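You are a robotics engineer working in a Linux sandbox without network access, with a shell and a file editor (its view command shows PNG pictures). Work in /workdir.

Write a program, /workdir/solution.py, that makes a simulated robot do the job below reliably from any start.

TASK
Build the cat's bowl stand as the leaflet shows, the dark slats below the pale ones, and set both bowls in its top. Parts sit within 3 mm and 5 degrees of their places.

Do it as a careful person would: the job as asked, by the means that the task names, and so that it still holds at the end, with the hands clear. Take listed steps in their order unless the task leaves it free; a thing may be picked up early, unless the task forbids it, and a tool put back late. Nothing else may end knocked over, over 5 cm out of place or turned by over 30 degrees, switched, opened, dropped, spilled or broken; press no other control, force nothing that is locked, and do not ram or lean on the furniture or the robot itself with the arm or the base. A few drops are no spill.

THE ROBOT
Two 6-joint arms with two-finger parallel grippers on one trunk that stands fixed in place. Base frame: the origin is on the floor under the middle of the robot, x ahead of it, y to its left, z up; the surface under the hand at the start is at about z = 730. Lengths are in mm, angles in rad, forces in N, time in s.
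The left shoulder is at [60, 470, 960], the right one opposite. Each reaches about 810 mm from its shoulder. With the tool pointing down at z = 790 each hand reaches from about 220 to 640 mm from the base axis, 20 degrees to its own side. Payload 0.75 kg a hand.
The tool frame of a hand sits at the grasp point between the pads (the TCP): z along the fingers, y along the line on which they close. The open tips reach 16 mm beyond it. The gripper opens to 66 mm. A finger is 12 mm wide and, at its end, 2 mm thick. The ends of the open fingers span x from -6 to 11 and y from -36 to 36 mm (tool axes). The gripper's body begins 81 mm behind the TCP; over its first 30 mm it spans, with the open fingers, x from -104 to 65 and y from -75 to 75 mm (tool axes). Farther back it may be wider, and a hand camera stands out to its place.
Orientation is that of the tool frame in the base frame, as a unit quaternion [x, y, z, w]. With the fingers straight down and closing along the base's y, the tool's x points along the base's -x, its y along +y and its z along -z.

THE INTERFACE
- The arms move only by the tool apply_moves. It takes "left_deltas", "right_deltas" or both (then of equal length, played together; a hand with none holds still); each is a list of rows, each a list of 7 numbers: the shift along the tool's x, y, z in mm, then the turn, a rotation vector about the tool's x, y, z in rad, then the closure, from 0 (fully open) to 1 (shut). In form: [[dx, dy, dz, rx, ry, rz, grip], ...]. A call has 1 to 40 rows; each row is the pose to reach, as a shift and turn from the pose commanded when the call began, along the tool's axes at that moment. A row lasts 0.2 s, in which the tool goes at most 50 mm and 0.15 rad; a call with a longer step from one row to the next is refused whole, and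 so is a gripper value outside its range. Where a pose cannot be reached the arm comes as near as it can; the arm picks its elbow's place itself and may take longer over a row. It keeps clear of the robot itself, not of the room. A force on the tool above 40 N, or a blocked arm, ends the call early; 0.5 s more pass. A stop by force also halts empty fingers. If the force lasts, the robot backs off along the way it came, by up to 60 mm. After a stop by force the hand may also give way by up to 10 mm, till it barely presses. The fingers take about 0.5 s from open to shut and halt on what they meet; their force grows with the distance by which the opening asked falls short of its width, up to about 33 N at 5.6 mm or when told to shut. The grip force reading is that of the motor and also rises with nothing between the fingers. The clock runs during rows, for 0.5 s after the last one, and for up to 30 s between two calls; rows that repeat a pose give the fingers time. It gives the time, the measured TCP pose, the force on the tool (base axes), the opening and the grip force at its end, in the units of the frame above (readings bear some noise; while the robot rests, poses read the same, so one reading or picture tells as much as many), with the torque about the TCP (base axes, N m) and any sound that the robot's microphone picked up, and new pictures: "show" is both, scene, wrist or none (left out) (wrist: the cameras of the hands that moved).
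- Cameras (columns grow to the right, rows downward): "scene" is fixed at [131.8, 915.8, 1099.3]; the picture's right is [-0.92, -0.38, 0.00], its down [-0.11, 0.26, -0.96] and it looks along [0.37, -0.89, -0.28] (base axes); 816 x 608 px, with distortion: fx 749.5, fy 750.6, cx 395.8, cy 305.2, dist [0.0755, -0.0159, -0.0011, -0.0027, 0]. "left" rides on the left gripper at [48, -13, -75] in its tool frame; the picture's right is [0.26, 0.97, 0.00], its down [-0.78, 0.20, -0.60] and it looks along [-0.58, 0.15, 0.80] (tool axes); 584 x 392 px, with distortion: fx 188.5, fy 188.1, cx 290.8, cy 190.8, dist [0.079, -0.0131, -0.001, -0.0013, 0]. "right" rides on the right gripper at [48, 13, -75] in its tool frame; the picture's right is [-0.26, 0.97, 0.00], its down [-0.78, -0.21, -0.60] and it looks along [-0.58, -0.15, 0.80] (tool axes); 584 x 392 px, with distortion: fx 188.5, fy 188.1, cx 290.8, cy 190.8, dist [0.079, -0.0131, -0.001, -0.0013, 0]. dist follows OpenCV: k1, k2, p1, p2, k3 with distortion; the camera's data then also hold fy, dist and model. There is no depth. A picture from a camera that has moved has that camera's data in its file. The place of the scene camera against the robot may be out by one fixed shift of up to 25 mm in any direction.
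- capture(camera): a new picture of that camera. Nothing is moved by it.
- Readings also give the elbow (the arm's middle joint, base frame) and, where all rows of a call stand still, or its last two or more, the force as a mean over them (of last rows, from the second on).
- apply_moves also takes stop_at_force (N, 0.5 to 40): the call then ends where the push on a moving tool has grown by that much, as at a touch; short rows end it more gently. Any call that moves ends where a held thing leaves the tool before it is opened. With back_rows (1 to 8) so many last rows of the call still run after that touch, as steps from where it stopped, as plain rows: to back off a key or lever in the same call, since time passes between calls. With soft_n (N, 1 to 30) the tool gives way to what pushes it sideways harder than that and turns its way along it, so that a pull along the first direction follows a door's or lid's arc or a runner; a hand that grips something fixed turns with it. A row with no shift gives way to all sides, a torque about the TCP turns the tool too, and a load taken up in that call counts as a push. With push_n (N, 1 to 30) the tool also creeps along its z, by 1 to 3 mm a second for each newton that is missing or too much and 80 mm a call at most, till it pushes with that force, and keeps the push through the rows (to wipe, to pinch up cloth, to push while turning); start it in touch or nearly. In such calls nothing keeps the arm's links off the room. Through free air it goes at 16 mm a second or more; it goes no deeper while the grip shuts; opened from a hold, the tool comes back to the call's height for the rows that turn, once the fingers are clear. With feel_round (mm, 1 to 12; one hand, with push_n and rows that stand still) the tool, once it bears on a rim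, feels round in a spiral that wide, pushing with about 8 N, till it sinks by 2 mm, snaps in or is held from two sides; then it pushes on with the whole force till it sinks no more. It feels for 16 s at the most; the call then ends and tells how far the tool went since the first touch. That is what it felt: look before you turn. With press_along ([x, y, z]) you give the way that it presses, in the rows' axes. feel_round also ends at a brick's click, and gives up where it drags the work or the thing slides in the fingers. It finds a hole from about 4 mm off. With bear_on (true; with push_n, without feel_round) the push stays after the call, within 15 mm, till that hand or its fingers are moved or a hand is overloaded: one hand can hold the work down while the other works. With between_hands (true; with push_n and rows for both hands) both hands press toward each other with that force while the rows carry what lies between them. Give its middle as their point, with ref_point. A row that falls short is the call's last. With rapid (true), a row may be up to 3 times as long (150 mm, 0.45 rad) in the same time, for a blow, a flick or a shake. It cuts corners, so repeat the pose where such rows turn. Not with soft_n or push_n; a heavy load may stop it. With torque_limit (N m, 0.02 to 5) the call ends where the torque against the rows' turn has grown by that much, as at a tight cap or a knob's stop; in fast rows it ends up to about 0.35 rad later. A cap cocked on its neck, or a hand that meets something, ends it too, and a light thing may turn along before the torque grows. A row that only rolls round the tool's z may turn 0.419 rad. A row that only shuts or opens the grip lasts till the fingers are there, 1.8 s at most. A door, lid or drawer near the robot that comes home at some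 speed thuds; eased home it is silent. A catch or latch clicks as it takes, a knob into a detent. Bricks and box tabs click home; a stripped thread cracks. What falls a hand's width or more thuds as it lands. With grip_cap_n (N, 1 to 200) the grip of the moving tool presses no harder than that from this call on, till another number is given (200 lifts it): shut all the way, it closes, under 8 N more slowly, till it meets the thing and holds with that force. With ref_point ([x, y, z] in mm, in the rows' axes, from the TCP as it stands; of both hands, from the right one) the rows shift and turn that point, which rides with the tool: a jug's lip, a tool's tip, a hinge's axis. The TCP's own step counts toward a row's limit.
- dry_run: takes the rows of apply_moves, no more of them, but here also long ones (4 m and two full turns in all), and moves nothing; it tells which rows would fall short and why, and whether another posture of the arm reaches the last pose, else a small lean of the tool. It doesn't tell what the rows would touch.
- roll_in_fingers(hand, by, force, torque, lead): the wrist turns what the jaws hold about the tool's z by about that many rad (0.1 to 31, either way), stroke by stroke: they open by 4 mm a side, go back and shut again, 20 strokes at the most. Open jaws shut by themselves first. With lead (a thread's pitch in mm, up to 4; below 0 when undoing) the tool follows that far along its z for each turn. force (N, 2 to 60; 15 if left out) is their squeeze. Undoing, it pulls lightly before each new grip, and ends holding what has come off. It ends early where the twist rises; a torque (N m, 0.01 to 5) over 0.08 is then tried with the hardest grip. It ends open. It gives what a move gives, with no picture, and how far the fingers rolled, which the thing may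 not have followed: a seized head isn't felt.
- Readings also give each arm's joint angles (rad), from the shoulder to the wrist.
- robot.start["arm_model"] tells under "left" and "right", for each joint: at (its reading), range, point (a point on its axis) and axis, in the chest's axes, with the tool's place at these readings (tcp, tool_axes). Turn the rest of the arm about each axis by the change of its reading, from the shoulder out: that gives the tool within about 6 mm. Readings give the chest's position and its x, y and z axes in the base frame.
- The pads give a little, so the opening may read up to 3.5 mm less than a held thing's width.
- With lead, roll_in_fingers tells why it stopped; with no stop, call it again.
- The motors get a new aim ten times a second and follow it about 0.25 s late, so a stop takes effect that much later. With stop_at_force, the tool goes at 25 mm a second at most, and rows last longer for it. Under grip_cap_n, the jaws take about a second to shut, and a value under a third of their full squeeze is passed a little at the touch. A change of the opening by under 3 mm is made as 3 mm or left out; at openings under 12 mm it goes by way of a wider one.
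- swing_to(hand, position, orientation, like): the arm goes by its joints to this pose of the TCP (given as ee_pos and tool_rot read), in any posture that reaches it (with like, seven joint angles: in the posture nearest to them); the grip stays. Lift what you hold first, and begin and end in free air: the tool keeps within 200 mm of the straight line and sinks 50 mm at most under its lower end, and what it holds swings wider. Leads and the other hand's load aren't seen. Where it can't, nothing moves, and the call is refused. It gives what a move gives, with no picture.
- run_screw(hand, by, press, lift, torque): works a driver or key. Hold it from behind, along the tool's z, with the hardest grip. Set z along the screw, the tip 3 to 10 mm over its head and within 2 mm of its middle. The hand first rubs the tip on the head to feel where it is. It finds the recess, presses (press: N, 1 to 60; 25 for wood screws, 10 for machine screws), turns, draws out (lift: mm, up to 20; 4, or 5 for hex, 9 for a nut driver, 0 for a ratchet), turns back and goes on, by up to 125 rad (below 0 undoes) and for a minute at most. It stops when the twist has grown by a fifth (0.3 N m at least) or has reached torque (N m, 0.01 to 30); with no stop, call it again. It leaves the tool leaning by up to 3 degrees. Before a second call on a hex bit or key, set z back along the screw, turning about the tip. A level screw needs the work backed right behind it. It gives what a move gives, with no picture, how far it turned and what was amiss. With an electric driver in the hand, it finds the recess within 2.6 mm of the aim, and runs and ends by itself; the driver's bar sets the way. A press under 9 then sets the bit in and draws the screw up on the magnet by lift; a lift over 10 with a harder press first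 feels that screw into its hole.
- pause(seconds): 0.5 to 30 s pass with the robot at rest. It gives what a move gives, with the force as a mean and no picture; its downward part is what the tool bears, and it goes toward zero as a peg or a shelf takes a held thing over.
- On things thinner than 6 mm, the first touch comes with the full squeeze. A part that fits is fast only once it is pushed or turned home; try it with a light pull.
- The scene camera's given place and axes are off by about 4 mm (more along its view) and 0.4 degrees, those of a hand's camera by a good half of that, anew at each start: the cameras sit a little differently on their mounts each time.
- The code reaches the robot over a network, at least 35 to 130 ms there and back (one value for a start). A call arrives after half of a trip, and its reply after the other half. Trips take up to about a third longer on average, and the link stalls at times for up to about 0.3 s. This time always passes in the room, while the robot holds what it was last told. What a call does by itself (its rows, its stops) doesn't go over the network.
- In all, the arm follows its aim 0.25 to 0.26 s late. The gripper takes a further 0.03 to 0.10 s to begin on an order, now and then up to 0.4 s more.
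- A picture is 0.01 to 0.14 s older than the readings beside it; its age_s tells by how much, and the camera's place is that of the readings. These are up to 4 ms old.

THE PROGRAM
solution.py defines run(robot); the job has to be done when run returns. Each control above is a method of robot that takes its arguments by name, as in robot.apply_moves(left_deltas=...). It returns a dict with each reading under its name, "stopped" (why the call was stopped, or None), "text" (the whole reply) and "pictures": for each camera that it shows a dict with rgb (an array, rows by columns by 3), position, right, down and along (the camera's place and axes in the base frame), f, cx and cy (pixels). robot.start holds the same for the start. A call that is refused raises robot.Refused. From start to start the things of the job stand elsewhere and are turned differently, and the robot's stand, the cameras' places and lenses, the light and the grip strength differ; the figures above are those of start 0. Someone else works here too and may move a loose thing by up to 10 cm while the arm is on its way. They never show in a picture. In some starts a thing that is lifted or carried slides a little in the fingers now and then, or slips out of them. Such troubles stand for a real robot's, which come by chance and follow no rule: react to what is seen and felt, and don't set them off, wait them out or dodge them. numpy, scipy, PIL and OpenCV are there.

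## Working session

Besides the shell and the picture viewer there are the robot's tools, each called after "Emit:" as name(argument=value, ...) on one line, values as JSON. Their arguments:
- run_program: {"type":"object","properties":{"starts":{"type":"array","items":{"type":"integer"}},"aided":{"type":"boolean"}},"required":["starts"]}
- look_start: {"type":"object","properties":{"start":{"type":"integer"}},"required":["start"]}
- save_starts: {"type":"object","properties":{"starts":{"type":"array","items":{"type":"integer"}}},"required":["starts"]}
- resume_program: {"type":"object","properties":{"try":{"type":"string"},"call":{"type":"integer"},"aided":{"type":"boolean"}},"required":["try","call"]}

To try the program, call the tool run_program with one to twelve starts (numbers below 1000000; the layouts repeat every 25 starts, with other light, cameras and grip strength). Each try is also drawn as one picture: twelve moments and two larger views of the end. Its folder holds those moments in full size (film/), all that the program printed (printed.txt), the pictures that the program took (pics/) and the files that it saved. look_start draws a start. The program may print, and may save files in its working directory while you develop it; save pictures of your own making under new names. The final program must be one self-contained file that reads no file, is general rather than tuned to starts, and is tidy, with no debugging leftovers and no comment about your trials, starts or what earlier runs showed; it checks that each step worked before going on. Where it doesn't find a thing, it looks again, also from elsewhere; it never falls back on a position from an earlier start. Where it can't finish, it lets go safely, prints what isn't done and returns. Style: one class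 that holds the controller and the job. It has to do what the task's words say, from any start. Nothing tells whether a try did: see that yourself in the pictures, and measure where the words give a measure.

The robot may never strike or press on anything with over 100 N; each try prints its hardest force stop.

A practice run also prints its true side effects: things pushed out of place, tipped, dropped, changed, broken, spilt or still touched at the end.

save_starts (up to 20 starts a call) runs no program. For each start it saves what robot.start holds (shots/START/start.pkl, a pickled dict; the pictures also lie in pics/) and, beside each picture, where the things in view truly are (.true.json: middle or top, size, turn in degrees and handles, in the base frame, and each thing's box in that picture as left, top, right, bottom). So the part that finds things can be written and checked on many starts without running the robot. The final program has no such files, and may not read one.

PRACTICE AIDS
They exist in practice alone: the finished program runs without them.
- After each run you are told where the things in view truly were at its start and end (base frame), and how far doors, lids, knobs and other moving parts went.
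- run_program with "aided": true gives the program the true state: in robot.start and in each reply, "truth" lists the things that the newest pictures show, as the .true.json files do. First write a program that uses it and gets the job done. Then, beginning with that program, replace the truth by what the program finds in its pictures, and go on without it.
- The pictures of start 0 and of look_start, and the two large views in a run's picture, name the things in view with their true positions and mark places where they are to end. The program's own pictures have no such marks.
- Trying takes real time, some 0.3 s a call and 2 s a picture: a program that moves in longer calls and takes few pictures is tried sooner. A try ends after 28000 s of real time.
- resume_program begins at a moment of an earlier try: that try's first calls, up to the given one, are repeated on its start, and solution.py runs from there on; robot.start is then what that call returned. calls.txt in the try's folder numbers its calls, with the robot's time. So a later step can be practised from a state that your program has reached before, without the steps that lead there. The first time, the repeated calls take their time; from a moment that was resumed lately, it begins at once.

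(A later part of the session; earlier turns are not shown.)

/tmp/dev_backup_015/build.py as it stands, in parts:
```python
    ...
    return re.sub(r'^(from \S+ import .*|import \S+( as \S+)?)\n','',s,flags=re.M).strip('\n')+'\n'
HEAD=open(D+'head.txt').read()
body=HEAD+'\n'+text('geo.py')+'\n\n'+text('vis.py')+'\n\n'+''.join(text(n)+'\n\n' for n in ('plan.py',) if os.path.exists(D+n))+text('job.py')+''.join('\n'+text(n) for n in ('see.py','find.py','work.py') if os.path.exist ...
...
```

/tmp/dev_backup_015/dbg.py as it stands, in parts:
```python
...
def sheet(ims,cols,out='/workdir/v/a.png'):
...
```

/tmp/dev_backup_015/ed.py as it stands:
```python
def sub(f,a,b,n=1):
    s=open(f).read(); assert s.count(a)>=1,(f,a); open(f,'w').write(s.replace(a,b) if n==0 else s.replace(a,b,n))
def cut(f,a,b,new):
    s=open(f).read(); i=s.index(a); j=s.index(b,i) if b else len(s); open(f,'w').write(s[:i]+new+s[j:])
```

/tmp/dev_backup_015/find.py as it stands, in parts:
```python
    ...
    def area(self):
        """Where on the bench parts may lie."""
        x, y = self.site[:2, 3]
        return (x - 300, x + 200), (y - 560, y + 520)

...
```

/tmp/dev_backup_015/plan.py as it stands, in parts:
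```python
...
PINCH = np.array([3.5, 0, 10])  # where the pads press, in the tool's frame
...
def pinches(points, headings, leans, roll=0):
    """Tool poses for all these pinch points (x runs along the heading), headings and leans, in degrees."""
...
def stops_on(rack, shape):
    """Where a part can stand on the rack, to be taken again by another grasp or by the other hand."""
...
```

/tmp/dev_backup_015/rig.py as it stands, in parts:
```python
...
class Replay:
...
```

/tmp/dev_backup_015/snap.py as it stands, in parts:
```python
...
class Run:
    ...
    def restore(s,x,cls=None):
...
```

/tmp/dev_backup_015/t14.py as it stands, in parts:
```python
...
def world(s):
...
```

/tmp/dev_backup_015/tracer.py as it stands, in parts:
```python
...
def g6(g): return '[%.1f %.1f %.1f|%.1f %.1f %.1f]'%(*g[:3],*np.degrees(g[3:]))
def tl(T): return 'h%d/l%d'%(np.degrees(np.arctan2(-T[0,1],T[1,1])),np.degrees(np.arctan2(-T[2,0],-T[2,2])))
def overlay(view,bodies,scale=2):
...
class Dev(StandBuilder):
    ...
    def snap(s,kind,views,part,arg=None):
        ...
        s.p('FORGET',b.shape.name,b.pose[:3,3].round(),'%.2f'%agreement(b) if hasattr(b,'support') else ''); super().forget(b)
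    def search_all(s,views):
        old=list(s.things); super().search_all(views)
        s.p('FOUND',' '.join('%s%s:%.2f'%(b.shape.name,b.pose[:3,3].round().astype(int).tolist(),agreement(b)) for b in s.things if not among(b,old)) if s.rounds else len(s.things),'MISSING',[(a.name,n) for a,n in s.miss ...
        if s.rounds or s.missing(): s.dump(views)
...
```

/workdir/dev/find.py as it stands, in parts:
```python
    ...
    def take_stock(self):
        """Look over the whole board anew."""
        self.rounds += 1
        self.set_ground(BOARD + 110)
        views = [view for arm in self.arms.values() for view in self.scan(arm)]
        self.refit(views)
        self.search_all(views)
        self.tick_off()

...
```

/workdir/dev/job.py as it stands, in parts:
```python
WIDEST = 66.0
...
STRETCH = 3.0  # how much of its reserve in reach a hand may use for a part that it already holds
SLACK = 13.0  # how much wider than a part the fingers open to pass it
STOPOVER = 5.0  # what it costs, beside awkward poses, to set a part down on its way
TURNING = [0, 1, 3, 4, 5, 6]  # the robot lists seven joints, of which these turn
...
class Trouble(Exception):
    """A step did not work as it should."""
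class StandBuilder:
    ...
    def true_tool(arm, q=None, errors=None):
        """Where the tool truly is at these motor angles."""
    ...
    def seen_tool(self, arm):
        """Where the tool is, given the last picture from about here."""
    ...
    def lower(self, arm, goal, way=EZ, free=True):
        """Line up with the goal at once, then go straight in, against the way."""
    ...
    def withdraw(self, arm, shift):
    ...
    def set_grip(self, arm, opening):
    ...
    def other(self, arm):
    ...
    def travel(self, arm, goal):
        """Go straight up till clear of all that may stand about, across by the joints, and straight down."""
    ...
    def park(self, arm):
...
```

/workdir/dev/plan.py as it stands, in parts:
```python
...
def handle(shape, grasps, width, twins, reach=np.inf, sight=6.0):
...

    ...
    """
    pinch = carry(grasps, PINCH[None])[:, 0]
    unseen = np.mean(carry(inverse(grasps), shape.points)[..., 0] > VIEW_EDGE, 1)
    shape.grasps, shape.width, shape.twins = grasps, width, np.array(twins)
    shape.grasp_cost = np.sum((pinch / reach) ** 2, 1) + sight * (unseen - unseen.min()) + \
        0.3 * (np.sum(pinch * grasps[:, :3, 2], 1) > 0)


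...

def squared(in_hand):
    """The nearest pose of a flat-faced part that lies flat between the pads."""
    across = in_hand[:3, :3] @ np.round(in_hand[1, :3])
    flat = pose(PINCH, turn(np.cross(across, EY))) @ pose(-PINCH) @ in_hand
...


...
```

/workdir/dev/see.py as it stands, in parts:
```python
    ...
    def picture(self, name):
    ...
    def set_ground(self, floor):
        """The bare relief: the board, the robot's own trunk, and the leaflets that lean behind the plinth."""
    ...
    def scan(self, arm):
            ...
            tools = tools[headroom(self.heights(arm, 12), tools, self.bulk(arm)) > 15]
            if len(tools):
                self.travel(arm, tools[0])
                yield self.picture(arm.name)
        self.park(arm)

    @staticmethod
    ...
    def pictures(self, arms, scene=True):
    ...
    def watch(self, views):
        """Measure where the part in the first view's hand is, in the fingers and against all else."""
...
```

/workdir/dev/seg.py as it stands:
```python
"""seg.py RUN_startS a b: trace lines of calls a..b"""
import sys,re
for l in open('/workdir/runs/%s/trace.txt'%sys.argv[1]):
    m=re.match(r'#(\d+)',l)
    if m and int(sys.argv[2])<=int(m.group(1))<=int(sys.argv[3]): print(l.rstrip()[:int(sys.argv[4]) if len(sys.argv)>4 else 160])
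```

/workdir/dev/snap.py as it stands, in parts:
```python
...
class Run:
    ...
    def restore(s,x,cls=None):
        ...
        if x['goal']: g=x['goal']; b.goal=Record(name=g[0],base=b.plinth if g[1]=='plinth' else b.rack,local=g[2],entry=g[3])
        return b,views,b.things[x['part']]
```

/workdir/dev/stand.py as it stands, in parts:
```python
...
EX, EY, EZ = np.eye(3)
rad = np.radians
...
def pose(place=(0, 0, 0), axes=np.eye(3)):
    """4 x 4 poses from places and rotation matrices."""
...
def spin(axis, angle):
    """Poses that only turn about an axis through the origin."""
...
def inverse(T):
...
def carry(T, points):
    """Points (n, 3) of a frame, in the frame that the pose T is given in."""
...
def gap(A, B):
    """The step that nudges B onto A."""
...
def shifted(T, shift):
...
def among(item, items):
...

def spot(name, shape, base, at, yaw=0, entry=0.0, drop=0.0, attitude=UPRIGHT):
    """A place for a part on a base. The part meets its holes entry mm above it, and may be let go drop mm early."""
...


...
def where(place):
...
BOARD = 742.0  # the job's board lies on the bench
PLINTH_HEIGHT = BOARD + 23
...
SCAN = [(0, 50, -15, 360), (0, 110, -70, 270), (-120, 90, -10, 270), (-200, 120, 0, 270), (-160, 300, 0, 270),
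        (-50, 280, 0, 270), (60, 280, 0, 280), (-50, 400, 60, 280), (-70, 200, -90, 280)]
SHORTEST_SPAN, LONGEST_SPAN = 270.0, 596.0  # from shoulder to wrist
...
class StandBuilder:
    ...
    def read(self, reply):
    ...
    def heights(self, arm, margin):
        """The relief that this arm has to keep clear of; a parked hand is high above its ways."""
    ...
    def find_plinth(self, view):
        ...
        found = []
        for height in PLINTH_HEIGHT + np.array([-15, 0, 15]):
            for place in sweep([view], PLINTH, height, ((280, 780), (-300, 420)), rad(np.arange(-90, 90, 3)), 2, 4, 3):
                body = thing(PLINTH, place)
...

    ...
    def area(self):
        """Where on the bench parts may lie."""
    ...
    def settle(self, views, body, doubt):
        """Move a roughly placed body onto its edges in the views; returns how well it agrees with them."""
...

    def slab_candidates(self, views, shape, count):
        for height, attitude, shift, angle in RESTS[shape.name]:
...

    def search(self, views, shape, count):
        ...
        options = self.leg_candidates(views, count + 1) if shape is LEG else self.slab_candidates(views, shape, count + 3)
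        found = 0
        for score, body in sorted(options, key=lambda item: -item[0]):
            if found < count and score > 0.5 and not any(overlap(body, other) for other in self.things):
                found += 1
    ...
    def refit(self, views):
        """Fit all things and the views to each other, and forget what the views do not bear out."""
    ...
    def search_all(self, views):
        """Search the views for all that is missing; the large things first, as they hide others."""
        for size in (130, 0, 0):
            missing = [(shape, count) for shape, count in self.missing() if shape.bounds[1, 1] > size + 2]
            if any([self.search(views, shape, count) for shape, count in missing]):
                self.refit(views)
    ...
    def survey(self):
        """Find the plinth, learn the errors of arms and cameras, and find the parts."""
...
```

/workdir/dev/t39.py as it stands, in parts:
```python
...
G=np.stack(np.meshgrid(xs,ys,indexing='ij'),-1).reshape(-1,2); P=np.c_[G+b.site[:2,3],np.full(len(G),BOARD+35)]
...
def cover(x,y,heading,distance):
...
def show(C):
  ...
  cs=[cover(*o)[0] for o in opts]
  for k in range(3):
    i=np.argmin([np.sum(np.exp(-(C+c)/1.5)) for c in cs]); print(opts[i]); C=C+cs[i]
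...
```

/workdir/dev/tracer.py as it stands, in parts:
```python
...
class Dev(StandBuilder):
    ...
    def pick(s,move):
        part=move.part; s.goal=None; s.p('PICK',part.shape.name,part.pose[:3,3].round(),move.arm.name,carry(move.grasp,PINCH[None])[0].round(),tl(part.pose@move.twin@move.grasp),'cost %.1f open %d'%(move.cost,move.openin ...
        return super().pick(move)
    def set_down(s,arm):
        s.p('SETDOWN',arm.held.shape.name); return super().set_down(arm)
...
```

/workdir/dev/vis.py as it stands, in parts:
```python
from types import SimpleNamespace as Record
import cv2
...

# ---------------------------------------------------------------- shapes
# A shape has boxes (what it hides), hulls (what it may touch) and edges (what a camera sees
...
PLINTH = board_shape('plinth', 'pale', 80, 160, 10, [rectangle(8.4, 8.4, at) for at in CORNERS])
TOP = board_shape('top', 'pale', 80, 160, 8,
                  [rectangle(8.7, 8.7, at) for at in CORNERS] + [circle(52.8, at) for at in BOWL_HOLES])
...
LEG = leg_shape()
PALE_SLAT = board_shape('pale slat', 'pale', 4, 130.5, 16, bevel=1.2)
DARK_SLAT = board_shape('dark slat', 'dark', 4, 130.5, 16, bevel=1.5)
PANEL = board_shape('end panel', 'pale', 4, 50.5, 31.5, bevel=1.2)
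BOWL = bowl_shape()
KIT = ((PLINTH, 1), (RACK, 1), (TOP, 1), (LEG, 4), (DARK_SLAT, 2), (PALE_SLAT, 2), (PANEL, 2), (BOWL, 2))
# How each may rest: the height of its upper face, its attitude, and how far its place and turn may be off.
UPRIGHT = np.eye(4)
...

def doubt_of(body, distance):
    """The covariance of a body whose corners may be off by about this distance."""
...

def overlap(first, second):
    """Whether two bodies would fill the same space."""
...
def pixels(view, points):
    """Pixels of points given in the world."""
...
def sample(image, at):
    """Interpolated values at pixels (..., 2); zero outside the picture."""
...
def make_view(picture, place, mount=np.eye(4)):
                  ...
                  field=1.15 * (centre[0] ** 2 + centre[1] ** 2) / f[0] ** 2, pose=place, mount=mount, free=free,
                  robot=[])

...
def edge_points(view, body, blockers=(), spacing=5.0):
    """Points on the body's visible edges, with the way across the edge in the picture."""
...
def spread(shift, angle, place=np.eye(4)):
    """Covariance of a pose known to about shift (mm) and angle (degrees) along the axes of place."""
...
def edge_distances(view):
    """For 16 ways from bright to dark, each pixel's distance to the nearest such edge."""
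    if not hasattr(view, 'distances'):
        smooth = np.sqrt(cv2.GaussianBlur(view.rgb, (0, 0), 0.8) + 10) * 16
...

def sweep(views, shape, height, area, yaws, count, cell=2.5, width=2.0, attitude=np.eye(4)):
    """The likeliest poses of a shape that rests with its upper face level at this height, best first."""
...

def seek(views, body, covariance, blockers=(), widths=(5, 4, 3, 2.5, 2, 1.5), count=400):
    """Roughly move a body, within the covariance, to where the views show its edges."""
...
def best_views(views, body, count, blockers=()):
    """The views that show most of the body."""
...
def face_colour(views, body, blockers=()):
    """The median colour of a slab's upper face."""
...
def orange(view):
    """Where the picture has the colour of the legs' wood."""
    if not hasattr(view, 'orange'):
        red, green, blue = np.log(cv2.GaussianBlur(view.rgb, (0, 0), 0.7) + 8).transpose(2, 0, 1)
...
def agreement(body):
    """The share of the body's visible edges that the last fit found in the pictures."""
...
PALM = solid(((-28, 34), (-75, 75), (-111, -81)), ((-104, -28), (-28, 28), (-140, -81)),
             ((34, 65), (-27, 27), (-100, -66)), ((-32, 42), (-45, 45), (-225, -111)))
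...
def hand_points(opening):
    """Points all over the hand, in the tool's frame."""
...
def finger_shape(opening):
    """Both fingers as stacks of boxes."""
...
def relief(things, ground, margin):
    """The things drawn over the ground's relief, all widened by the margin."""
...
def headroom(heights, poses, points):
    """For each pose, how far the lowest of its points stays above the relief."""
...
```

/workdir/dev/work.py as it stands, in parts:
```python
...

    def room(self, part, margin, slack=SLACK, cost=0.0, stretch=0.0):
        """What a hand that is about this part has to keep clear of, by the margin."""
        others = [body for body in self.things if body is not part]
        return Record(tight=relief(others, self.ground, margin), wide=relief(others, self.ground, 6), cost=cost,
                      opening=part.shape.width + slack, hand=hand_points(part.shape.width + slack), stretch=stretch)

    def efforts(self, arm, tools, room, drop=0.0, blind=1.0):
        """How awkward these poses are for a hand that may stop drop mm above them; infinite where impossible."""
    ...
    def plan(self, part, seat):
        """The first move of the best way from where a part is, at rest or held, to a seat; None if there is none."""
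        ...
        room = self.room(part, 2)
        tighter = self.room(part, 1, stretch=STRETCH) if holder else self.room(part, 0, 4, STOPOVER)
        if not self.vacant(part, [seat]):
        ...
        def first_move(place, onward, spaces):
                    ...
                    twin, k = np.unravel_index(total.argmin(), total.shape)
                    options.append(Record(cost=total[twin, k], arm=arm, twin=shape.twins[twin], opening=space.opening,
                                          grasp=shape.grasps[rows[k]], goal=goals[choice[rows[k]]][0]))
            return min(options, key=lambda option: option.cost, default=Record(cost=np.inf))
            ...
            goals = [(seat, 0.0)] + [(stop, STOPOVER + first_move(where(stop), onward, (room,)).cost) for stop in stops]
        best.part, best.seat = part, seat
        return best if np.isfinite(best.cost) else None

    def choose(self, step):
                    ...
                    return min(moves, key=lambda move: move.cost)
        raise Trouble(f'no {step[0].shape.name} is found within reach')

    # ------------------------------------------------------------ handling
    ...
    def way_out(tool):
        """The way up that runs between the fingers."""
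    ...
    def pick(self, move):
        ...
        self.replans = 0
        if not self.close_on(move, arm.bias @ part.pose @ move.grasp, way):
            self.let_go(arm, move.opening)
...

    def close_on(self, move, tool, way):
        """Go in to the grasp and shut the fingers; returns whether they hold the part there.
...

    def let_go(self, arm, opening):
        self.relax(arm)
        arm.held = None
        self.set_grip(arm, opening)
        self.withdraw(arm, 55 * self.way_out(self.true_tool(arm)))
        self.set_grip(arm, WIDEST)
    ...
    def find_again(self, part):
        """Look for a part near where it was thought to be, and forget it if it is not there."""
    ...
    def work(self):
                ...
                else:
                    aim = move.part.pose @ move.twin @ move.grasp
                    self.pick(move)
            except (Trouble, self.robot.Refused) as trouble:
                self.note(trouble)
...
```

```bash
cd /workdir/dev; python - <<'E'
s=open('t39.py').read()
s=s[:s.index('  for k in range(3):')]+'''  S=SCAN+[(-160,380,-90,290)]; C=sum(cover(*s)[0] for s in S); w=np.where((G[:,0]<-170)&(np.abs(G[:,1])<330),4,1)
  for i in np.argsort([np.sum(w*np.exp(-(C+c)/1.5)) for c in cs])[:6]: print(opts[i],np.sum(w*np.exp(-(C+cs[i])/1.5)).round(2))
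  i=np.argmin([np.sum(w*np.exp(-(C+c)/1.5)) for c in cs]); show(C+cs[i])
'''
open('t39.py','w').write(s)
E
python t39.py 1 | tail -17
```

```text
(-240, 260, -90, 290) 26.67
(-200, 260, -120, 290) 27.32
(-200, 80, 0, 290) 27.44
(-240, 200, -90, 290) 27.51
(-240, 320, -90, 290) 27.61
(-280, 260, -90, 290) 27.77
1 3 3 4 5 7 6 6 4 3 4 5 5 5 3 3 4 5 6 7 6 4 3 2 1
2 2 3 5 6 7 7 5 3 4 5 7 7 6 4 4 3 6 7 7 6 5 3 2 2
4 4 4 6 7 6 8 7 5 5 6 8 7 8 6 5 6 8 8 6 7 6 4 4 4
4 5 4 6 6 7 7 6 6 8 6 6 7 6 7 8 6 6 7 7 6 6 4 5 4
5 4 5 8 7 7 8 5 9 9 9 9 6 9 8 8 8 5 7 7 7 7 5 5 5
4 5 5 7 6 8 8 6 8 8 8 6 5 6 9 8 7 6 8 8 7 6 5 5 3
3 3 4 6 6 8 7 7 7 7 9 7 5 6 8 8 8 7 7 7 6 6 4 3 2
3 5 3 6 6 5 5 6 6 6 8 6 5 6 9 7 6 6 4 5 6 6 3 4 2
3 4 4 5 5 6 7 6 6 7 8 7 8 6 8 7 6 6 7 6 6 5 4 4 3
2 4 4 4 4 5 6 6 5 3 4 5 6 5 4 3 4 5 6 5 4 2 4 4 2
2 3 4 3 3 3 2 3 4 3 3 3 2 3 3 3 4 3 2 2 3 2 4 3 2
```

```bash
cd /workdir/dev; grep -n "RESTS\|UPRIGHT\|sweep(" *.py | grep -v "^stand\|^t[0-9]" | cut -c1-150; python - <<'E'
from ed import *
sub('job.py',"(-70, 200, -90, 280)]","(-70, 200, -90, 280),\n        (-240, 260, -90, 290), (-160, 380, -90, 290)]")
cut('vis.py','# How each may rest','def doubt_of','''# How each stands as it is laid out: the height of its upper face, and how far its place and turn may be off.
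RESTS = {'plinth': (23, (4, 4, 0.5), (0.2, 0.2, 2)),
         'rack': (16, (4, 4, 1), (0.3, 0.3, 2)),
         'top': (34, (4, 4, 2), (1, 1, 2)),
         'pale slat': (31, (2.5, 10, 1.5), (0.7, 1.5, 1.5)),
         'dark slat': (31, (2.5, 10, 1.5), (0.7, 1.5, 1.5)),
         'end panel': (62, (2.5, 5, 1.5), (1, 2, 3)),
         'bowl': (39, (6, 6, 5), (10, 10, 0.1))}
# How each may lie after a fall, in degrees: its headings, pitches and rolls.
FALLS = {'top': (range(0, 180, 5), range(-30, 31, 6), range(-30, 31, 10)),
         'pale slat': (range(0, 180, 4), range(-32, 33, 4), range(0, 180, 45)),
         'dark slat': (range(0, 180, 4), range(-32, 33, 4), range(0, 180, 45)),
         'end panel': (range(0, 180, 9), range(-30, 31, 10), range(0, 180, 15)),
         'bowl': ([0], range(-36, 37, 9), range(-36, 37, 9))}


def attitudes(headings, pitches=(0,), rolls=(0,)):
    turns = spin(EZ, rad(headings))[:, None, None] @ spin(EX, rad(pitches))[:, None] @ spin(EY, rad(rolls))
    return turns.reshape(-1, 4, 4)


def resting_doubt(body):
    """How far a body that was found may be off, given that it rests on something."""
    if body.shape is LEG or body.pose[2, 2] ** 2 < 0.98:
        return spread(3, 5)
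    return spread(*RESTS[body.shape.name][1:], body.pose)


''')
sub('plan.py','attitude=UPRIGHT','attitude=np.eye(4)')
cut('vis.py','def sweep(','def seek(','''def unexplained(view, bodies):
    """The view without the edges of the bodies that are known."""
    covered = np.zeros(view.free.shape, np.uint8)
    for body in bodies:
        u, v = np.round(edge_points(view, body, bodies, 2.0).at).astype(int).T
        covered[v, u] = 1
    rest = Record(**vars(view))
    rest.free, rest.distances = view.free * (cv2.dilate(covered, np.ones((4, 4), np.uint8)) == 0), None
    return rest


def edge_volume(views, xs, ys, heights, signed, width):
    """For 16 ways across a level edge, how clearly (0 to 255) the views show one at each point of a grid."""
    grid = np.stack(np.meshgrid(xs, ys, [0], indexing='ij'), -1).reshape(-1, 3)
    near, seen = np.zeros((16, len(heights), len(grid)), np.float32), np.zeros((len(heights), len(grid)), np.float32)
    for view in views:
        distances = edge_distances(view)
        distances = distances if signed else np.minimum(distances, np.roll(distances, 8, 0))
        for layer, height in enumerate(heights):
            at = pixels(view, grid + height * EZ)
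            rows = np.flatnonzero(sample(view.free, at) > 0.99)
            dx, dy = (pixels(view, grid[rows] + height * EZ + way) - at[rows] for way in (EX, EY))
            u, v = np.round(at[rows]).astype(int).T
            sharp = np.minimum(np.sqrt(np.abs(dx[:, 0] * dy[:, 1] - dx[:, 1] * dy[:, 0])), 1)
            for k in range(16):
                way = np.cos(k * np.pi / 8) * dx + np.sin(k * np.pi / 8) * dy
                bins = np.round(np.arctan2(way[:, 0], -way[:, 1]) * 8 / np.pi).astype(int) % 16
                near[k, layer, rows] += sharp / (1 + (distances[bins, v, u] / (4 * width)) ** 2)
            seen[layer, rows] += sharp
    near *= 255 / (seen + 0.2)
    return near.astype(np.uint16).reshape(16, len(heights), len(xs), len(ys))


def upper_outline(shape, attitude, most=48):
    """Points round the face that looks up, and for each of them the way (0 to 15) across its edge."""
    edges = carry(attitude, shape.edges)
    up = edges[:, 2:, 2].max(1)
    a, b, first, second = np.swapaxes(edges[up > up.max() - 0.01], 0, 1)
    along = (b - a) * np.sign(np.sum(np.cross(b - a, EZ) * (first + second), 1, keepdims=True))
    ways = np.round(np.arctan2(along[:, 1], along[:, 0]) * 8 / np.pi).astype(int) % 16
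    rows = np.unique(np.linspace(0, 2 * len(a) - 1, most).astype(int))
    return (a[rows // 2] + (b - a)[rows // 2] * (0.25 + 0.5 * (rows % 2))[:, None]), ways[rows // 2]


def sweep(views, shape, heights, area, turns, count, cell=2.5, width=2.0):
    """The likeliest poses, best first, of a shape in one of these turns whose upper face lies within these heights."""
    xs, ys = np.arange(*area[0], cell), np.arange(*area[1], cell)
    pad = int(np.linalg.norm(shape.bounds[1]) / cell) + 2
    volume = np.pad(edge_volume(views, xs, ys, heights, shape.kind == 'pale', width), [(0, 0)] * 2 + [(pad, pad)] * 2)
    best, best_turn, best_height = np.zeros((3, len(xs), len(ys)), np.float32)
    for index, attitude in enumerate(turns):
        points, ways = upper_outline(shape, attitude)
        lowest = points[:, 2].min()
        layers = np.abs((points[:, 2:] - lowest) - (heights - heights[0])).argmin(1)
        total = np.zeros((len(heights) - layers.max(), len(xs), len(ys)), np.uint16)
        for (i, j), layer, way in zip(np.round(points[:, :2] / cell).astype(int) + pad, layers, ways):
            total += volume[way, layer:layer + len(total), i:i + len(xs), j:j + len(ys)]
        score = total.max(0) / np.float32(len(points))
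        better = score > best
        best[better], best_turn[better] = score[better], index
        best_height[better] = heights[total[:, better].argmax(0)] - lowest
    peaks = np.argwhere(best >= cv2.dilate(best, np.ones((9, 9), np.uint8)))
    peaks = peaks[np.argsort(-best[tuple(peaks.T)])[:count]]
    return [pose([xs[i], ys[j], best_height[i, j]]) @ turns[int(best_turn[i, j])] for i, j in peaks]


''')
sub('vis.py',"    if not hasattr(view, 'distances'):","    if view.distances is None:")
sub('vis.py',"                  robot=[])","                  robot=[], distances=None, orange=None)")
sub('vis.py',"    if not hasattr(view, 'orange'):","    if view.orange is None:")
sub('see.py',"""        for height in PLINTH_HEIGHT + np.array([-15, 0, 15]):
            for place in sweep([view], PLINTH, height, ((280, 780), (-300, 420)), rad(np.arange(-90, 90, 3)), 2, 4, 3):""",
"""        for heights in PLINTH_HEIGHT + np.array([[-15], [0], [15]]):
            for place in sweep([view], PLINTH, heights, ((280, 780), (-300, 420)), attitudes(range(-90, 90, 3)), 2, 4, 3):""")
cut('find.py','    def slab_candidates','        found = 0','''    def slab_candidates(self, views, shape, count, fallen):
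        if fallen:
            places = sweep((unexplained(view, self.things) for view in views), shape, BOARD + np.arange(-4, 125, 6),
                           self.area(), attitudes(*FALLS[shape.name]), 60, 4.0, 2.5)
        else:
            headings = [0] if shape is BOWL else np.arange(0, 180, 290 / shape.bounds[1, 1])
            places = sweep(views, shape, np.array([BOARD + RESTS[shape.name][0]]), self.area(), attitudes(headings), 60)
        tried = []
        for body in (thing(shape, place) for place in places):
            if len(tried) < count and not any(overlap(body, other) for other in self.things + tried):
                if fallen:
                    self.settle(views, body, doubt_of(body, 7) + spread(0, (0, 12, 0), body.pose))
                score = self.settle(views, body, resting_doubt(body))
                red, green, _ = face_colour(views, body, self.things)
                dark = green < 135 and red > 1.1 * green
                tried.append(body)
                yield score * (among(shape, (PLINTH, TOP, BOWL)) or dark == (shape is DARK_SLAT)), body

    def search(self, views, shape, count, least, fallen):
        """Add up to count bodies of this shape that the views show to the known things; returns whether any is."""
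        if shape is LEG:
            options = self.leg_candidates(views, count + 1)
        else:
            options = self.slab_candidates(views, shape, count + 3 + 4 * fallen, fallen and shape.name in FALLS)
''')
sub('find.py',"if found < count and score > 0.5 and","if found < count and score > least and")
sub('find.py',"""        for size in (130, 0, 0):
            missing = [(shape, count) for shape, count in self.missing() if shape.bounds[1, 1] > size + 2]
            if any([self.search(views, shape, count) for shape, count in missing]):""","""        for size, least, fallen in ((132, 0.6, False), (0, 0.65, False), (0, 0.65, False), (0, 0.6, True)):
            missing = [(shape, count) for shape, count in self.missing() if shape.bounds[1, 1] > size]
            if any([self.search(views, shape, count, least, fallen) for shape, count in missing]):""")
E
cat > t40.py <<'E'
"""t40.py RUN_startS...: replay the first survey, list candidate scores"""
from t9 import *
exec(open('tracer.py').read())
import stand
stand.SCAN[:]=stand.SCAN[:9] if sys.argv[1]<'016' else stand.SCAN
for run in sys.argv[1:]:
    R=Replay('/workdir/runs/'+run); R.L=R.L[:70]; out=[]; t=time.time()
    class M(StandBuilder):
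        def leg_candidates(s,*a):
            o=list(super().leg_candidates(*a)); out.append('leg:'+','.join('%d'%(100*x) for x in sorted([x for x,_ in o])[::-1])); return o
        def slab_candidates(s,v,shape,c,f):
            o=list(super().slab_candidates(v,shape,c,f)); out.append(shape.name[:4]+'F'*f+':'+','.join('%d'%(100*x) for x in sorted([x for x,_ in o])[::-1][:c-2])); return o
        def forget(s,b): out.append('forget %s %.2f'%(b.shape.name,agreement(b))); super().forget(b)
    b=M(R)
    try: b.survey()
    except End as e: print('end',e)
    print(run[-7:],'%.0fs'%(time.time()-t),' '.join(out),[(a.name,n) for a,n in b.missing()],'min %.2f'%min(agreement(x) for x in b.things),flush=True)
E
python build.py; export OMP_NUM_THREADS=1; (python t40.py 015_start3{4,5,6,7,8,9} > ../v/o1.txt 2>&1 &) ; python t40.py 015_start4{0,1,2,3,4,5} > ../v/o2.txt 2>&1; sleep 15; cat ../v/o1.txt ../v/o2.txt | cut -c1-260
```

```text
find.py:39:        for height, attitude, shift, angle in RESTS[shape.name]:
find.py:41:            for place in sweep(views, shape, BOARD + height, self.area(), yaws, 60, attitude=attitude):
plan.py:54:def spot(name, shape, base, at, yaw=0, entry=0.0, drop=0.0, attitude=UPRIGHT):
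see.py:27:            for place in sweep([view], PLINTH, height, ((280, 780), (-300, 420)), rad(np.arange(-90, 90, 3)), 2, 4, 3):
vis.py:118:UPRIGHT = np.eye(4)
vis.py:119:RESTS = {'plinth': [(23, UPRIGHT, (4, 4, 0.5), (0.2, 0.2, 2))],
vis.py:120:         'rack': [(16, UPRIGHT, (4, 4, 1), (0.3, 0.3, 2))],
vis.py:121:         'top': [(34, UPRIGHT, (4, 4, 2), (1, 1, 2))],
vis.py:122:         'pale slat': [(31, UPRIGHT, (2.5, 10, 1.5), (0.7, 1.5, 1.5))],
vis.py:123:         'dark slat': [(31, UPRIGHT, (2.5, 10, 1.5), (0.7, 1.5, 1.5))],
vis.py:124:         'end panel': [(62, UPRIGHT, (2.5, 5, 1.5), (1, 2, 3))],
vis.py:125:         'bowl': [(40.5, UPRIGHT, (6, 6, 5), (10, 10, 0.1))]}
vis.py:132:    return spread(*RESTS[body.shape.name][0][2:], body.pose)
vis.py:458:def sweep(views, shape, height, area, yaws, count, cell=2.5, width=2.0, attitude=np.eye(4)):
start34 16s rack:82,46 top:96,17 leg:86,85,83,78,22 dark:89,87,0 pale:85,84,52 end :84,83,30 bowl:92,91,62 [] min 0.00
start35 16s rack:87,31 top:93,16 leg:83,80,78,75,24 dark:87,77,0 pale:80,78,31 end :82,79,35 bowl:91,84,52 [] min 0.00
start36 23s rack:77,29 top:94,14 leg:73,72,72,62,16 dark:81,74,0 pale:80,65,32 end :75,75,36 bowl:88,81,48 leg:61,17 leg:61,17 [] min 0.00
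start37 17s rack:87,36 top:94,16 leg:85,82,80,80,22 dark:87,80,0 pale:94,82,47 end :82,82,48 bowl:84,82,50 [] min 0.56
start38 20s rack:88,30 top:94,18 leg:83,80,32,18,9 dark:86,69,0 pale:80,71,27 end :83,79,40 bowl:90,85,57 leg:27,25,7 leg:27,25,7 [('leg', 2)] min 0.51
start39 16s rack:84,29 top:94,20 leg:88,83,81,74,10 dark:86,78,0 pale:87,79,40 end :77,77,33 bowl:90,87,57 [] min 0.00
start40 19s rack:81,32 top:93,16 leg:81,80,80,71,13 dark:84,61,0 pale:75,70,39 end :85,83,38 bowl:81,73,58 dark:66,50 [] min 0.41
start41 16s rack:84,49 top:96,26 leg:84,83,83,82,27 dark:88,81,0 pale:88,80,39 end :82,81,22 bowl:90,89,56 [] min 0.45
end 
start42 18s rack:74,30 top:90,13 leg:79,77,77,75,12 dark:81,62,0 pale:74,73,35 end :81,78,44 bowl:82,75,46 dark:70,0 [] min 0.74
start43 16s rack:80,33 top:96,19 leg:86,83,80,78,26 dark:90,89,0 pale:95,90,58 end :83,80,39 bowl:91,85,69 [] min 0.62
start44 17s rack:85,29 top:92,18 leg:87,86,85,84,12 dark:83,69,0 pale:82,79,41 end :84,82,36 bowl:87,87,57 [] min 0.00
start45 20s rack:89,31 top:95,15 leg:81,80,77,19,10 dark:78,78,0 pale:78,76,35 end :81,76,33 bowl:86,80,54 leg:20,10 leg:20,10 [('leg', 1)] min 0.23
```

```bash
cd /workdir/dev; python - <<'E'
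from ed import *
sub('find.py',"""        for size, least, fallen in ((132, 0.6, False), (0, 0.65, False), (0, 0.65, False), (0, 0.6, True)):""","""        for size, fallen in ((132, False), (0, False), (0, False), (0, True)):""")
sub('find.py',"self.search(views, shape, count, least, fallen)","self.search(views, shape, count, fallen)")
sub('find.py',"def search(self, views, shape, count, least, fallen):","def search(self, views, shape, count, fallen):")
sub('find.py',"if found < count and score > least and","if found < count and score > (0.7 if shape is BOWL else 0.57) and")
sub('find.py',"        self.rounds += 1\n        self.set_ground(BOARD + 110)","        self.rounds += 1\n        self.set_ground(BOARD + 130)")
cut('vis.py','def overlap(','# ------','''def inside(points, body, margin=0.0):
    """Which points lie in the body, widened by the margin."""
    inner = carry(inverse(body.pose), points)[:, None]
    return ((inner > body.shape.boxes[:, 0] - margin) & (inner < body.shape.boxes[:, 1] + margin)).all(2).any(1)


def overlap(first, second):
    """Whether two bodies would fill the same space."""
    return any(inside(carry(a.pose, a.shape.points * 0.7 + a.shape.bounds.mean(0) * 0.3), b).mean() > 0.1
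               for a, b in ((first, second), (second, first)))


''')
sub('plan.py','''    shape.grasps, shape.width, shape.twins = grasps, width, np.array(twins)
''','''    shape.grasps, shape.width, shape.twins, shape.edge_grasps = grasps, width, np.array(twins), None
''')
sub('plan.py','''

def squared(''','''
# A slab that has fallen flat can only be taken by its edges; the panel near an end, to leave room for the other hand.
for slab, places in ((DARK_SLAT, range(-100, 101, 20)), (PALE_SLAT, range(-100, 101, 20)), (PANEL, (-32, 32))):
    slab.edge_grasps = spin(EY, np.pi / 2) @ pinches([(x, 0, 1.5) for x in places], [90, 270], range(-24, 25, 4))


def squared(''')
sub('job.py',"STOPOVER = 5.0","MEETING = np.array([390.0, 0.0, 930.0])  # where one hand passes a part to the other\nSTOPOVER = 5.0")
sub('see.py','''            if len(tools):
                self.travel(arm, tools[0])
                yield self.picture(arm.name)
''','''            if len(tools):
                with suppress(Trouble):
                    self.travel(arm, tools[0])
                    yield self.picture(arm.name)
''')
sub('head.txt','from types import','from contextlib import suppress\nfrom types import')
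sub('work.py','''    def room(self, part, margin, slack=SLACK, cost=0.0, stretch=0.0):
        """What a hand that is about this part has to keep clear of, by the margin."""
        others = [body for body in self.things if body is not part]
        return Record(tight=relief(others, self.ground, margin), wide=relief(others, self.ground, 6), cost=cost,
                      opening=part.shape.width + slack, hand=hand_points(part.shape.width + slack), stretch=stretch)
''','''    def room(self, part, margin, slack=SLACK, cost=0.0, stretch=0.0, width=None):
        """What a hand that is about this part has to keep clear of, by the margin."""
        others, width = [body for body in self.things if body is not part], width or part.shape.width
        opening = min(width + slack, WIDEST)
        return Record(tight=relief(others, self.ground, margin), wide=relief(others, self.ground, 6), cost=cost,
                      width=width, opening=opening, hand=hand_points(opening), stretch=stretch)
''')
sub('work.py',"self.room(part, 0, 4, STOPOVER)","self.room(part, 0, 4, STOPOVER, STRETCH)")
sub('work.py','''twin=shape.twins[twin], opening=space.opening,
''','''twin=shape.twins[twin], room=space,
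''')
sub('work.py','''        best.part, best.seat = part, seat
        return best if np.isfinite(best.cost) else None
''','''        if not np.isfinite(best.cost) and shape.edge_grasps is not None:
            best = self.plan_passing(holder, onward[holder is arms[0]][0]) if holder else self.plan_edgewise(part)
        best.part, best.seat = part, seat
        return best if np.isfinite(best.cost) else None

    def plan_edgewise(self, part):
        """The best way to take a slab by its edges."""
        shape, arms = part.shape, list(self.arms.values())
        room = self.room(part, 1, 10, stretch=STRETCH, width=2 * shape.bounds[1, 2])
        costs = np.array([self.efforts(arm, (part.pose @ shape.twins)[:, None] @ shape.edge_grasps, room) for arm in arms])
        costs += 8 * np.abs(shape.edge_grasps[:, 1, 2]) + (shape.edge_grasps[:, 1, 3] / 80) ** 2
        side, twin, k = np.unravel_index(costs.argmin(), costs.shape)
        return Record(cost=costs.min(), arm=arms[side], twin=shape.twins[twin], grasp=shape.edge_grasps[k], room=room)

    def plan_passing(self, giver, onward):
        """The best way for the other hand to take a slab over by its faces, given what each grasp costs after that."""
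        taker, shape, room = self.other(giver), giver.held.shape, self.room(giver.held, 2)
        meeting = pose(MEETING) @ spin(EX, giver.side * np.pi / 4) @ spin(EZ, np.pi / 2)
        offers = meeting @ inverse(giver.in_hand @ shape.twins)
        costs = self.efforts(giver, offers, room) + np.where(giver.side * offers[:, 1, 2] < 0, 0, np.inf)
        twin = costs.argmin()
        hand = [thing(part, offers[twin]) for part in (PALM, finger_shape(giver.opening + SLACK))]
        costs = costs[twin] + self.efforts(taker, meeting @ shape.grasps, room) + shape.grasp_cost + onward
        for k in np.argsort(costs)[:np.isfinite(costs).sum()]:
            if not any(inside(carry(meeting @ shape.grasps[k], room.hand), body, 9).any() for body in hand):
                return Record(cost=costs[k], arm=taker, twin=shape.twins[twin], grasp=shape.grasps[k], room=room,
                              meeting=meeting)
        return Record(cost=np.inf)
''')
sub('work.py','''        raise Trouble(f'no {step[0].shape.name} is found within reach')
''','''        for part in [] if held else loose:
            self.forget(part)
        raise Trouble(f'no {step[0].shape.name} is found within reach')
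''')
cut('work.py','        if not self.close_on(move','    def close_on','''        if not self.close_on(move, way):
            self.let_go(arm, move.room.opening)
            self.find_again(part)
            raise Trouble(f'the fingers missed the {part.shape.name}')
        arm.origin = part.pose
        self.withdraw(arm, 40 * EZ)
        self.watch(self.pictures([arm], scene=False))

    def pass_on(self, move):
        """Hand a slab over in the air."""
        giver, taker = self.other(move.arm), move.arm
        giver.in_hand = giver.in_hand @ move.twin
        offer, take = move.meeting @ inverse(giver.in_hand), move.meeting @ move.grasp
        self.park(taker)
        for arm, tool in ((giver, offer), (taker, take)):
            self.travel(arm, shifted(tool, 90 * self.way_out(tool)))
        self.lower(giver, offer, self.way_out(offer))
        way = self.way_out(take)
        self.lower(taker, shifted(take, 55 * way), way)
        self.watch(self.pictures([giver, taker]))
        if not self.close_on(move, way):
            self.let_go(taker, move.room.opening)
            raise Trouble(f'the {move.part.shape.name} could not be passed on')
        taker.origin = where(stops_on(self.rack, move.part.shape)[2])
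        self.let_go(giver, WIDEST)
        self.watch(self.pictures([taker]))

''')
cut('work.py','    def close_on','    def let_go','''    def close_on(self, move, way):
        """Go in to the grasp and shut the fingers; returns whether they hold the part there.

        The top hangs level only by the very middle of its bridge, where that is narrowest.
        """
        arm, part, room = move.arm, move.part, move.room
        tool = arm.bias @ part.pose @ move.grasp
        self.set_grip(arm, room.opening)
        self.lower(arm, shifted(tool, 26 * way), way)
        for attempt, along in enumerate((0, -2, 2, 0)):
            if attempt:
                self.set_grip(arm, room.opening)
            self.lower(arm, shifted(tool, along * np.cross(tool[:3, 1], way)), way, free=False)
            if gap(self.true_tool(arm), tool)[:3] @ way > 5.5:
                return False
            self.set_grip(arm, 0)
            if part.shape is not TOP or arm.opening < room.width + 0.85:
                break
        if abs(arm.opening + 1 - room.width) < 4.5:
            arm.held, arm.grasp, arm.in_hand = part, move.grasp, inverse(self.seen_tool(arm)) @ part.pose
            arm.in_hand[1, 3] = inverse(move.grasp)[1, 3]
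        return arm.held is part

''')
sub('work.py',"""        self.set_grip(arm, opening)
        self.withdraw(arm, 55""","""        self.set_grip(arm, max(opening, arm.opening + 6))
        self.withdraw(arm, 55""")
sub('work.py','''                else:
                    aim = move.part.pose @ move.twin @ move.grasp
''','''                elif self.other(move.arm).held:
                    aim = move.meeting @ move.grasp
                    self.pass_on(move)
                else:
                    aim = move.part.pose @ move.twin @ move.grasp
''')
sub('tracer.py',"'cost %.1f open %d'%(move.cost,move.opening),'for',move.goal.name)","'cost %.1f open %d'%(move.cost,move.room.opening),'for',move.goal.name if hasattr(move,'goal') else 'passing')")
sub('tracer.py',"    def set_down(s,arm):","""    def pass_on(s,move):
        s.p('PASS',move.part.shape.name,'to',move.arm.name,carry(move.grasp,PINCH[None])[0].round(),tl(move.grasp),'cost %.1f'%move.cost); return super().pass_on(move)
    def sweep_across(s,arm,goal):
        a=arm.aim; super().sweep_across(arm,goal); s.p('  sweep',g6(gap(arm.aim,a)),g6(gap(s.true_tool(arm),arm.aim)),'F%.0f'%s.robot.last[arm.name+'_wrist_force'][2])
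    def set_down(s,arm):""")
E
grep -n "move.opening\|\.opening" work.py | cut -c1-140
cat > t41.py <<'E'
"""flat slabs at random places: can they be planned?"""
from t14 import *
rng=np.random.default_rng(1)
b=world(0)
for s in b.steps[0]:
    p=next(x for x in b.things if x.shape is LEG and not x.seat); p.pose=where(s); p.seat,s.part=s,p
for shape,step in ((DARK_SLAT,1),(PANEL,3)):
  part=next(x for x in b.things if x.shape is shape); T0=part.pose; n=0
  while n<14:
    part.pose=pose([rng.uniform(330,620),rng.uniform(-300,450),0])@spin(EZ,rng.uniform(0,6.3))@spin(EY,np.pi/2)
    H=relief([x for x in b.things if x is not part],b.ground,0); z=-headroom(H,part.pose,shape.points)
    if z>775: continue
    n+=1; part.pose=shifted(part.pose,z*EZ); t=time.time()
    m=b.plan(part,b.steps[step][n%2]); o='%s %s h%d:'%(shape.name,part.pose[:3,3].round(),np.degrees(np.arctan2(part.pose[1,1],part.pose[0,1])))
    if m:
        a=m.arm; o+=' %s %s %s %.1f'%(a.name,carry(m.grasp,PINCH[None])[0].round(),tl(part.pose@m.twin@m.grasp),m.cost)
        a.held,a.in_hand,op=part,inverse(m.grasp),a.opening; a.opening=m.room.width; m=b.plan(part,b.steps[step][n%2]); a.held,a.opening=None,op
        o+=' -> %s %s %s %.1f'%(m.arm.name,carry(m.grasp,PINCH[None])[0].round(),tl(m.grasp),m.cost) if m else ' NO PASS'
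    print(o,'%.1fs'%(time.time()-t))
  part.pose=T0
E
python build.py; python t41.py 2>&1 | cut -c1-200
```

```text
95:        hand = [thing(part, offers[twin]) for part in (PALM, finger_shape(giver.opening + SLACK))]
142:            self.let_go(arm, move.room.opening)
162:            self.let_go(taker, move.room.opening)
175:        self.set_grip(arm, room.opening)
179:                self.set_grip(arm, room.opening)
184:            if part.shape is not TOP or arm.opening < room.width + 0.85:
186:        if abs(arm.opening + 1 - room.width) < 4.5:
194:        self.set_grip(arm, max(opening, arm.opening + 6))
215:        self.let_go(arm, room.opening)
285:        self.let_go(arm, room.opening)
313:                if arm.opening > 3:
dark slat [338. 265. 762.] h-75: left [ 2. 20. -0.] h-75/l0 0.1 -> right [ -0. -70.   1.] h89/l5 8.5 5.6s
dark slat [ 389. -103.  769.] h0: right [2. 0. 0.] h0/l0 0.0 -> left [ 0. 90.  1.] h-90/l35 9.1 4.6s
dark slat [411.  64. 762.] h84: left [2. 0. 0.] h84/l0 0.0 -> right [ -0. -40.   8.] h89/l29 7.7 5.5s
dark slat [341.  96. 746.] h-104: left [2. 0. 0.] h-104/l0 0.0 -> right [ -0. -70.   1.] h89/l5 12.7 4.5s
dark slat [348. 181. 762.] h37: left [2. 0. 0.] h37/l0 0.0 -> right [ -0. -40.   8.] h89/l29 7.7 5.6s
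dark slat [478.  83. 769.] h1: left [  2. -20.   0.] h1/l0 0.0 -> right [ -0. -70.   1.] h89/l5 12.7 5.1s
dark slat [378. -19. 769.] h-155: right [2. 0. 0.] h24/l0 0.0 -> left [ 0. 70.  1.] h-90/l0 2.1 6.3s
dark slat [ 332. -103.  762.] h-117: right [2. 0. 0.] h62/l0 0.0 -> left [ 0. 90.  1.] h-90/l35 9.1 5.4s
dark slat [361. 175. 762.] h-132: left [ 2. 20. -0.] h47/l0 0.0 -> right [ -0. -20.   1.] h89/l35 7.3 5.9s
dark slat [429. 108. 769.] h160: left [2. 0. 0.] h-19/l0 0.0 -> right [ -0. -70.   1.] h89/l5 12.7 5.3s
dark slat [436.  36. 769.] h-137: left [2. 0. 0.] h42/l0 0.4 -> right [ -0. -40.   8.] h89/l29 7.7 6.1s
dark slat [ 362. -148.  746.] h-167: right [ 2. 20. -0.] h12/l0 0.1 -> left [ 0. 90.  1.] h-90/l35 9.1 4.9s
dark slat [553.  94. 769.] h143: left [ 2. 60. -0.] h-36/l0 0.5 -> right [ -0. -20.   1.] h89/l35 7.3 6.0s
dark slat [384.  -6. 769.] h173: right [2. 0. 0.] h173/l0 0.0 -> left [ 0. 90.  1.] h-90/l35 9.1 5.2s
end panel [574.  -7. 769.] h81: 0.6s
end panel [420.  -3. 762.] h69: right [  2. -32.   0.] h69/l0 0.2 -> left [ -0. -10.  10.] h-90/l-9 8.8 1.3s
end panel [441.  78. 769.] h96: left [ 2. 32. -0.] h-83/l0 0.2 -> right [ 0.  0. 10.] h-90/l-19 7.9 1.2s
end panel [547.  32. 769.] h165: left [ 2. 32. -0.] h-14/l20 3.2 -> right [ 0. 20. 10.] h-90/l15 4.2 1.2s
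end panel [554.  97. 769.] h-49: left [  2. -32.   0.] h-49/l8 1.4 -> right [ 0.  0. 10.] h-90/l-15 8.1 1.2s
end panel [375.  83. 762.] h141: left [ 2. 32. -0.] h-38/l0 0.1 -> right [ 0.  0. 10.] h-90/l-19 8.4 1.2s
end panel [486.  38. 769.] h75: left [ 2. 32. -0.] h75/l0 1.6 -> right [ 0. 20. 20.] h-90/l-4 8.6 1.2s
end panel [364. -30. 762.] h123: right [  2. -32.   0.] h123/l0 0.2 -> left [ -0. -10.  10.] h-90/l-9 8.8 1.2s
end panel [393.  11. 762.] h-102: left [  2. -32.   0.] h-102/l0 0.1 -> right [ 0.  0. 10.] h-90/l-19 7.9 1.2s
end panel [368. -10. 762.] h-147: right [ 2. 32. -0.] h32/l0 0.1 -> left [ -0. -10.  10.] h-90/l-9 8.8 1.3s
end panel [584.  14. 769.] h119: left [  2. -32.   0.] h-60/l24 5.1 -> right [ 0. 10. 10.] h-90/l0 8.2 1.2s
end panel [363.  49. 762.] h123: left [ 2. 32. -0.] h-56/l0 0.2 -> right [ 0.  0. 10.] h-90/l-19 8.4 1.2s
end panel [ 337. -251.  746.] h78: right [ 2. 32. -0.] h78/l0 1.3 -> left [ -0. -20.  20.] h89/l0 4.0 1.2s
end panel [410. 113. 762.] h-68: left [  2. -32.   0.] h-68/l0 0.2 -> right [ 0.  0. 10.] h-90/l-19 8.4 1.1s
```

```bash
cd /workdir/dev; python - <<'E'
from ed import *
sub('work.py',"hand = [thing(part, offers[twin]) for part in (PALM,","hand = [thing(piece, offers[twin]) for piece in (PALM,")
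sub('plan.py',"[90, 270], range(-24, 25, 4))","[90, 270], range(-32, 33, 4))")
sub('tracer.py','''    def search_all(s,views):
''','''    def search_all(s,views):
        s.snap('search',views,s.plinth)
''')
sub('snap.py',"b.things[x['part']]","b.things[x['part'] or 0]")
E
cat > t42.py <<'E'
"""fallen search on old runs: t42.py RUN snapn first last shape"""
from snap import *
import resource
r=Run(sys.argv[1]); a,z=int(sys.argv[2]),int(sys.argv[3]); x=[x for x in r.snaps if x['n']<a][-1]
b,_,part=r.restore(x); [setattr(m,'held',None) for m in b.arms.values()]; b.forget(part); views=[]
for n in range(a,z):
    nm,k,rep=r.R.L[n]
    if nm=='capture': r.R.n=n-1; views.append(b.picture(k['camera']))
    else: b.read(rep)
print(len(views),[(t['centre'],t['yaw'],t['tilt']) for t in {tuple(t['centre']):t for v in views for t in v.truth if part.shape.name in t['name']}.values()])
b.refit(views); t=time.time()
for sc,o in b.slab_candidates(views,part.shape,8,True): print('%.2f'%sc,o.pose[:3,3].round(),'tilt %.0f'%np.degrees(np.arccos(abs(o.pose[2,2]))),'%.0f s'%(time.time()-t))
print(resource.getrusage(resource.RUSAGE_SELF).ru_maxrss//1024)
E
python build.py; python seg.py 015_start44 755 801 | cut -c1-120; python t42.py 015_start44 768 801;  python t42.py 015_start35 765 802
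```

```text
#755   down [-0.8 -0.4 0.1|-0.1 0.2 0.1] F2
#756   shut 29.6
#758   watch l 0.88 n=[122] [0.1 0.0 -0.1|-0.0 0.0 -0.0]
#758 PUT top [562.  78. 836.] h0/l33
#759 TROUBLE the left hand was stopped: stopped in row 19 (left hand): the held thing left the tool; the commanded pose 
#760   shut 0.0
#760 FORGET top [563. 278. 913.] 0.88
#800 FOUND  MISSING [('top', 1)]
#800 TROUBLE no top is found within reach
#758 FORGET top [527. 378. 804.] 0.00
16 [([524.0, 313.0, 800.0], 22.0, 22)]
0.78 [531. 329. 800.] tilt 22 8 s
0.22 [699.  89. 853.] tilt 15 9 s
0.23 [ 640. -378.  815.] tilt 40 10 s
0.18 [673. -50. 834.] tilt 46 10 s
0.17 [671. -82. 784.] tilt 35 10 s
0.29 [624. 210. 839.] tilt 70 11 s
0.22 [587.  71. 852.] tilt 46 11 s
0.12 [ 529. -437.  753.] tilt 20 11 s
485
#759 FORGET bowl [432. 130. 836.] 0.00
16 [([560.0, -2.0, 828.0], -91.0, 0), ([423.0, 172.0, 779.0], -69.0, 0), ([595.0, 62.0, 745.0], -90.0, 0), ([766.0, 62.0, 875.0], -90.0, 0), ([790.0, -450.0, 828.0], -90.0, 0), ([790.0, -450.0, 810.0], -90.0, 0)]
0.42 [738. 135. 813.] tilt 79 4 s
0.43 [ 753. -411.  778.] tilt 36 5 s
0.48 [ 706. -383.  814.] tilt 49 5 s
0.38 [ 765. -458.  797.] tilt 82 5 s
0.40 [718. 179. 789.] tilt 48 5 s
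0.72 [447. 166. 798.] tilt 1 6 s
0.29 [360. 391. 818.] tilt 70 6 s
0.47 [717. -49. 818.] tilt 33 6 s
445
```

```bash
cd /workdir/dev; python - <<'E'
from ed import *
sub('find.py',"return (x - 300, x + 200), (y - 560, y + 520)","return (x - 310, x + 140), (y - 540, y + 530)")
s=open('t42.py').read()
s=s.replace("for sc,o in b.slab_candidates(views,part.shape,8,True): print","C=list(b.slab_candidates(views,part.shape,8,True))\nfor sc,o in C: print")
s+='''o=max(C,key=lambda c:c[0])[1]; b.things.append(o); ims=[]
for v in best_views(views,o,6,b.things):
    x,y=pixels(v,o.pose[None,:3,3])[0].astype(int); x=np.clip(x,90,490); y=max(y,65); ims.append(overlay(v,b.things,3)[3*y-195:3*y+195,3*x-270:3*x+270])
sheet(ims,3); b.refit(views); print(agreement(o),o.pose[:3,3],o.support.round().tolist())
'''
open('t42.py','w').write(s)
E
python build.py; python t42.py 015_start35 765 802
```

```text
#759 FORGET bowl [432. 130. 836.] 0.00
16 [([560.0, -2.0, 828.0], -91.0, 0), ([423.0, 172.0, 779.0], -69.0, 0), ([595.0, 62.0, 745.0], -90.0, 0), ([766.0, 62.0, 875.0], -90.0, 0), ([790.0, -450.0, 828.0], -90.0, 0), ([790.0, -450.0, 810.0], -90.0, 0)]
0.47 [ 697. -379.  817.] tilt 49 6 s
0.72 [447. 166. 798.] tilt 1 6 s
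0.27 [362. 389. 809.] tilt 68 6 s
0.52 [ 638. -379.  773.] tilt 60 6 s
0.51 [695. 162. 819.] tilt 50 6 s
0.37 [ 609. -417.  820.] tilt 49 6 s
0.19 [ 530. -393.  784.] tilt 73 6 s
0.13 [420. 211. 783.] tilt 65 6 s
437
0.9036145778330651 [447.72 165.61 797.64] [[0.0, 0.0], [97.0, 86.0], [101.0, 96.0], [92.0, 88.0], [28.0, 28.0], [99.0, 94.0], [0.0, 0.0], [0.0, 0.0], [28.0, 23.0], [99.0, 82.0], [37.0, 30.0], [0.0, 0.0], [0.0, 0.0], [0.0, 0.0], [0.0, 0.0], [0.0, 0.0]]
```

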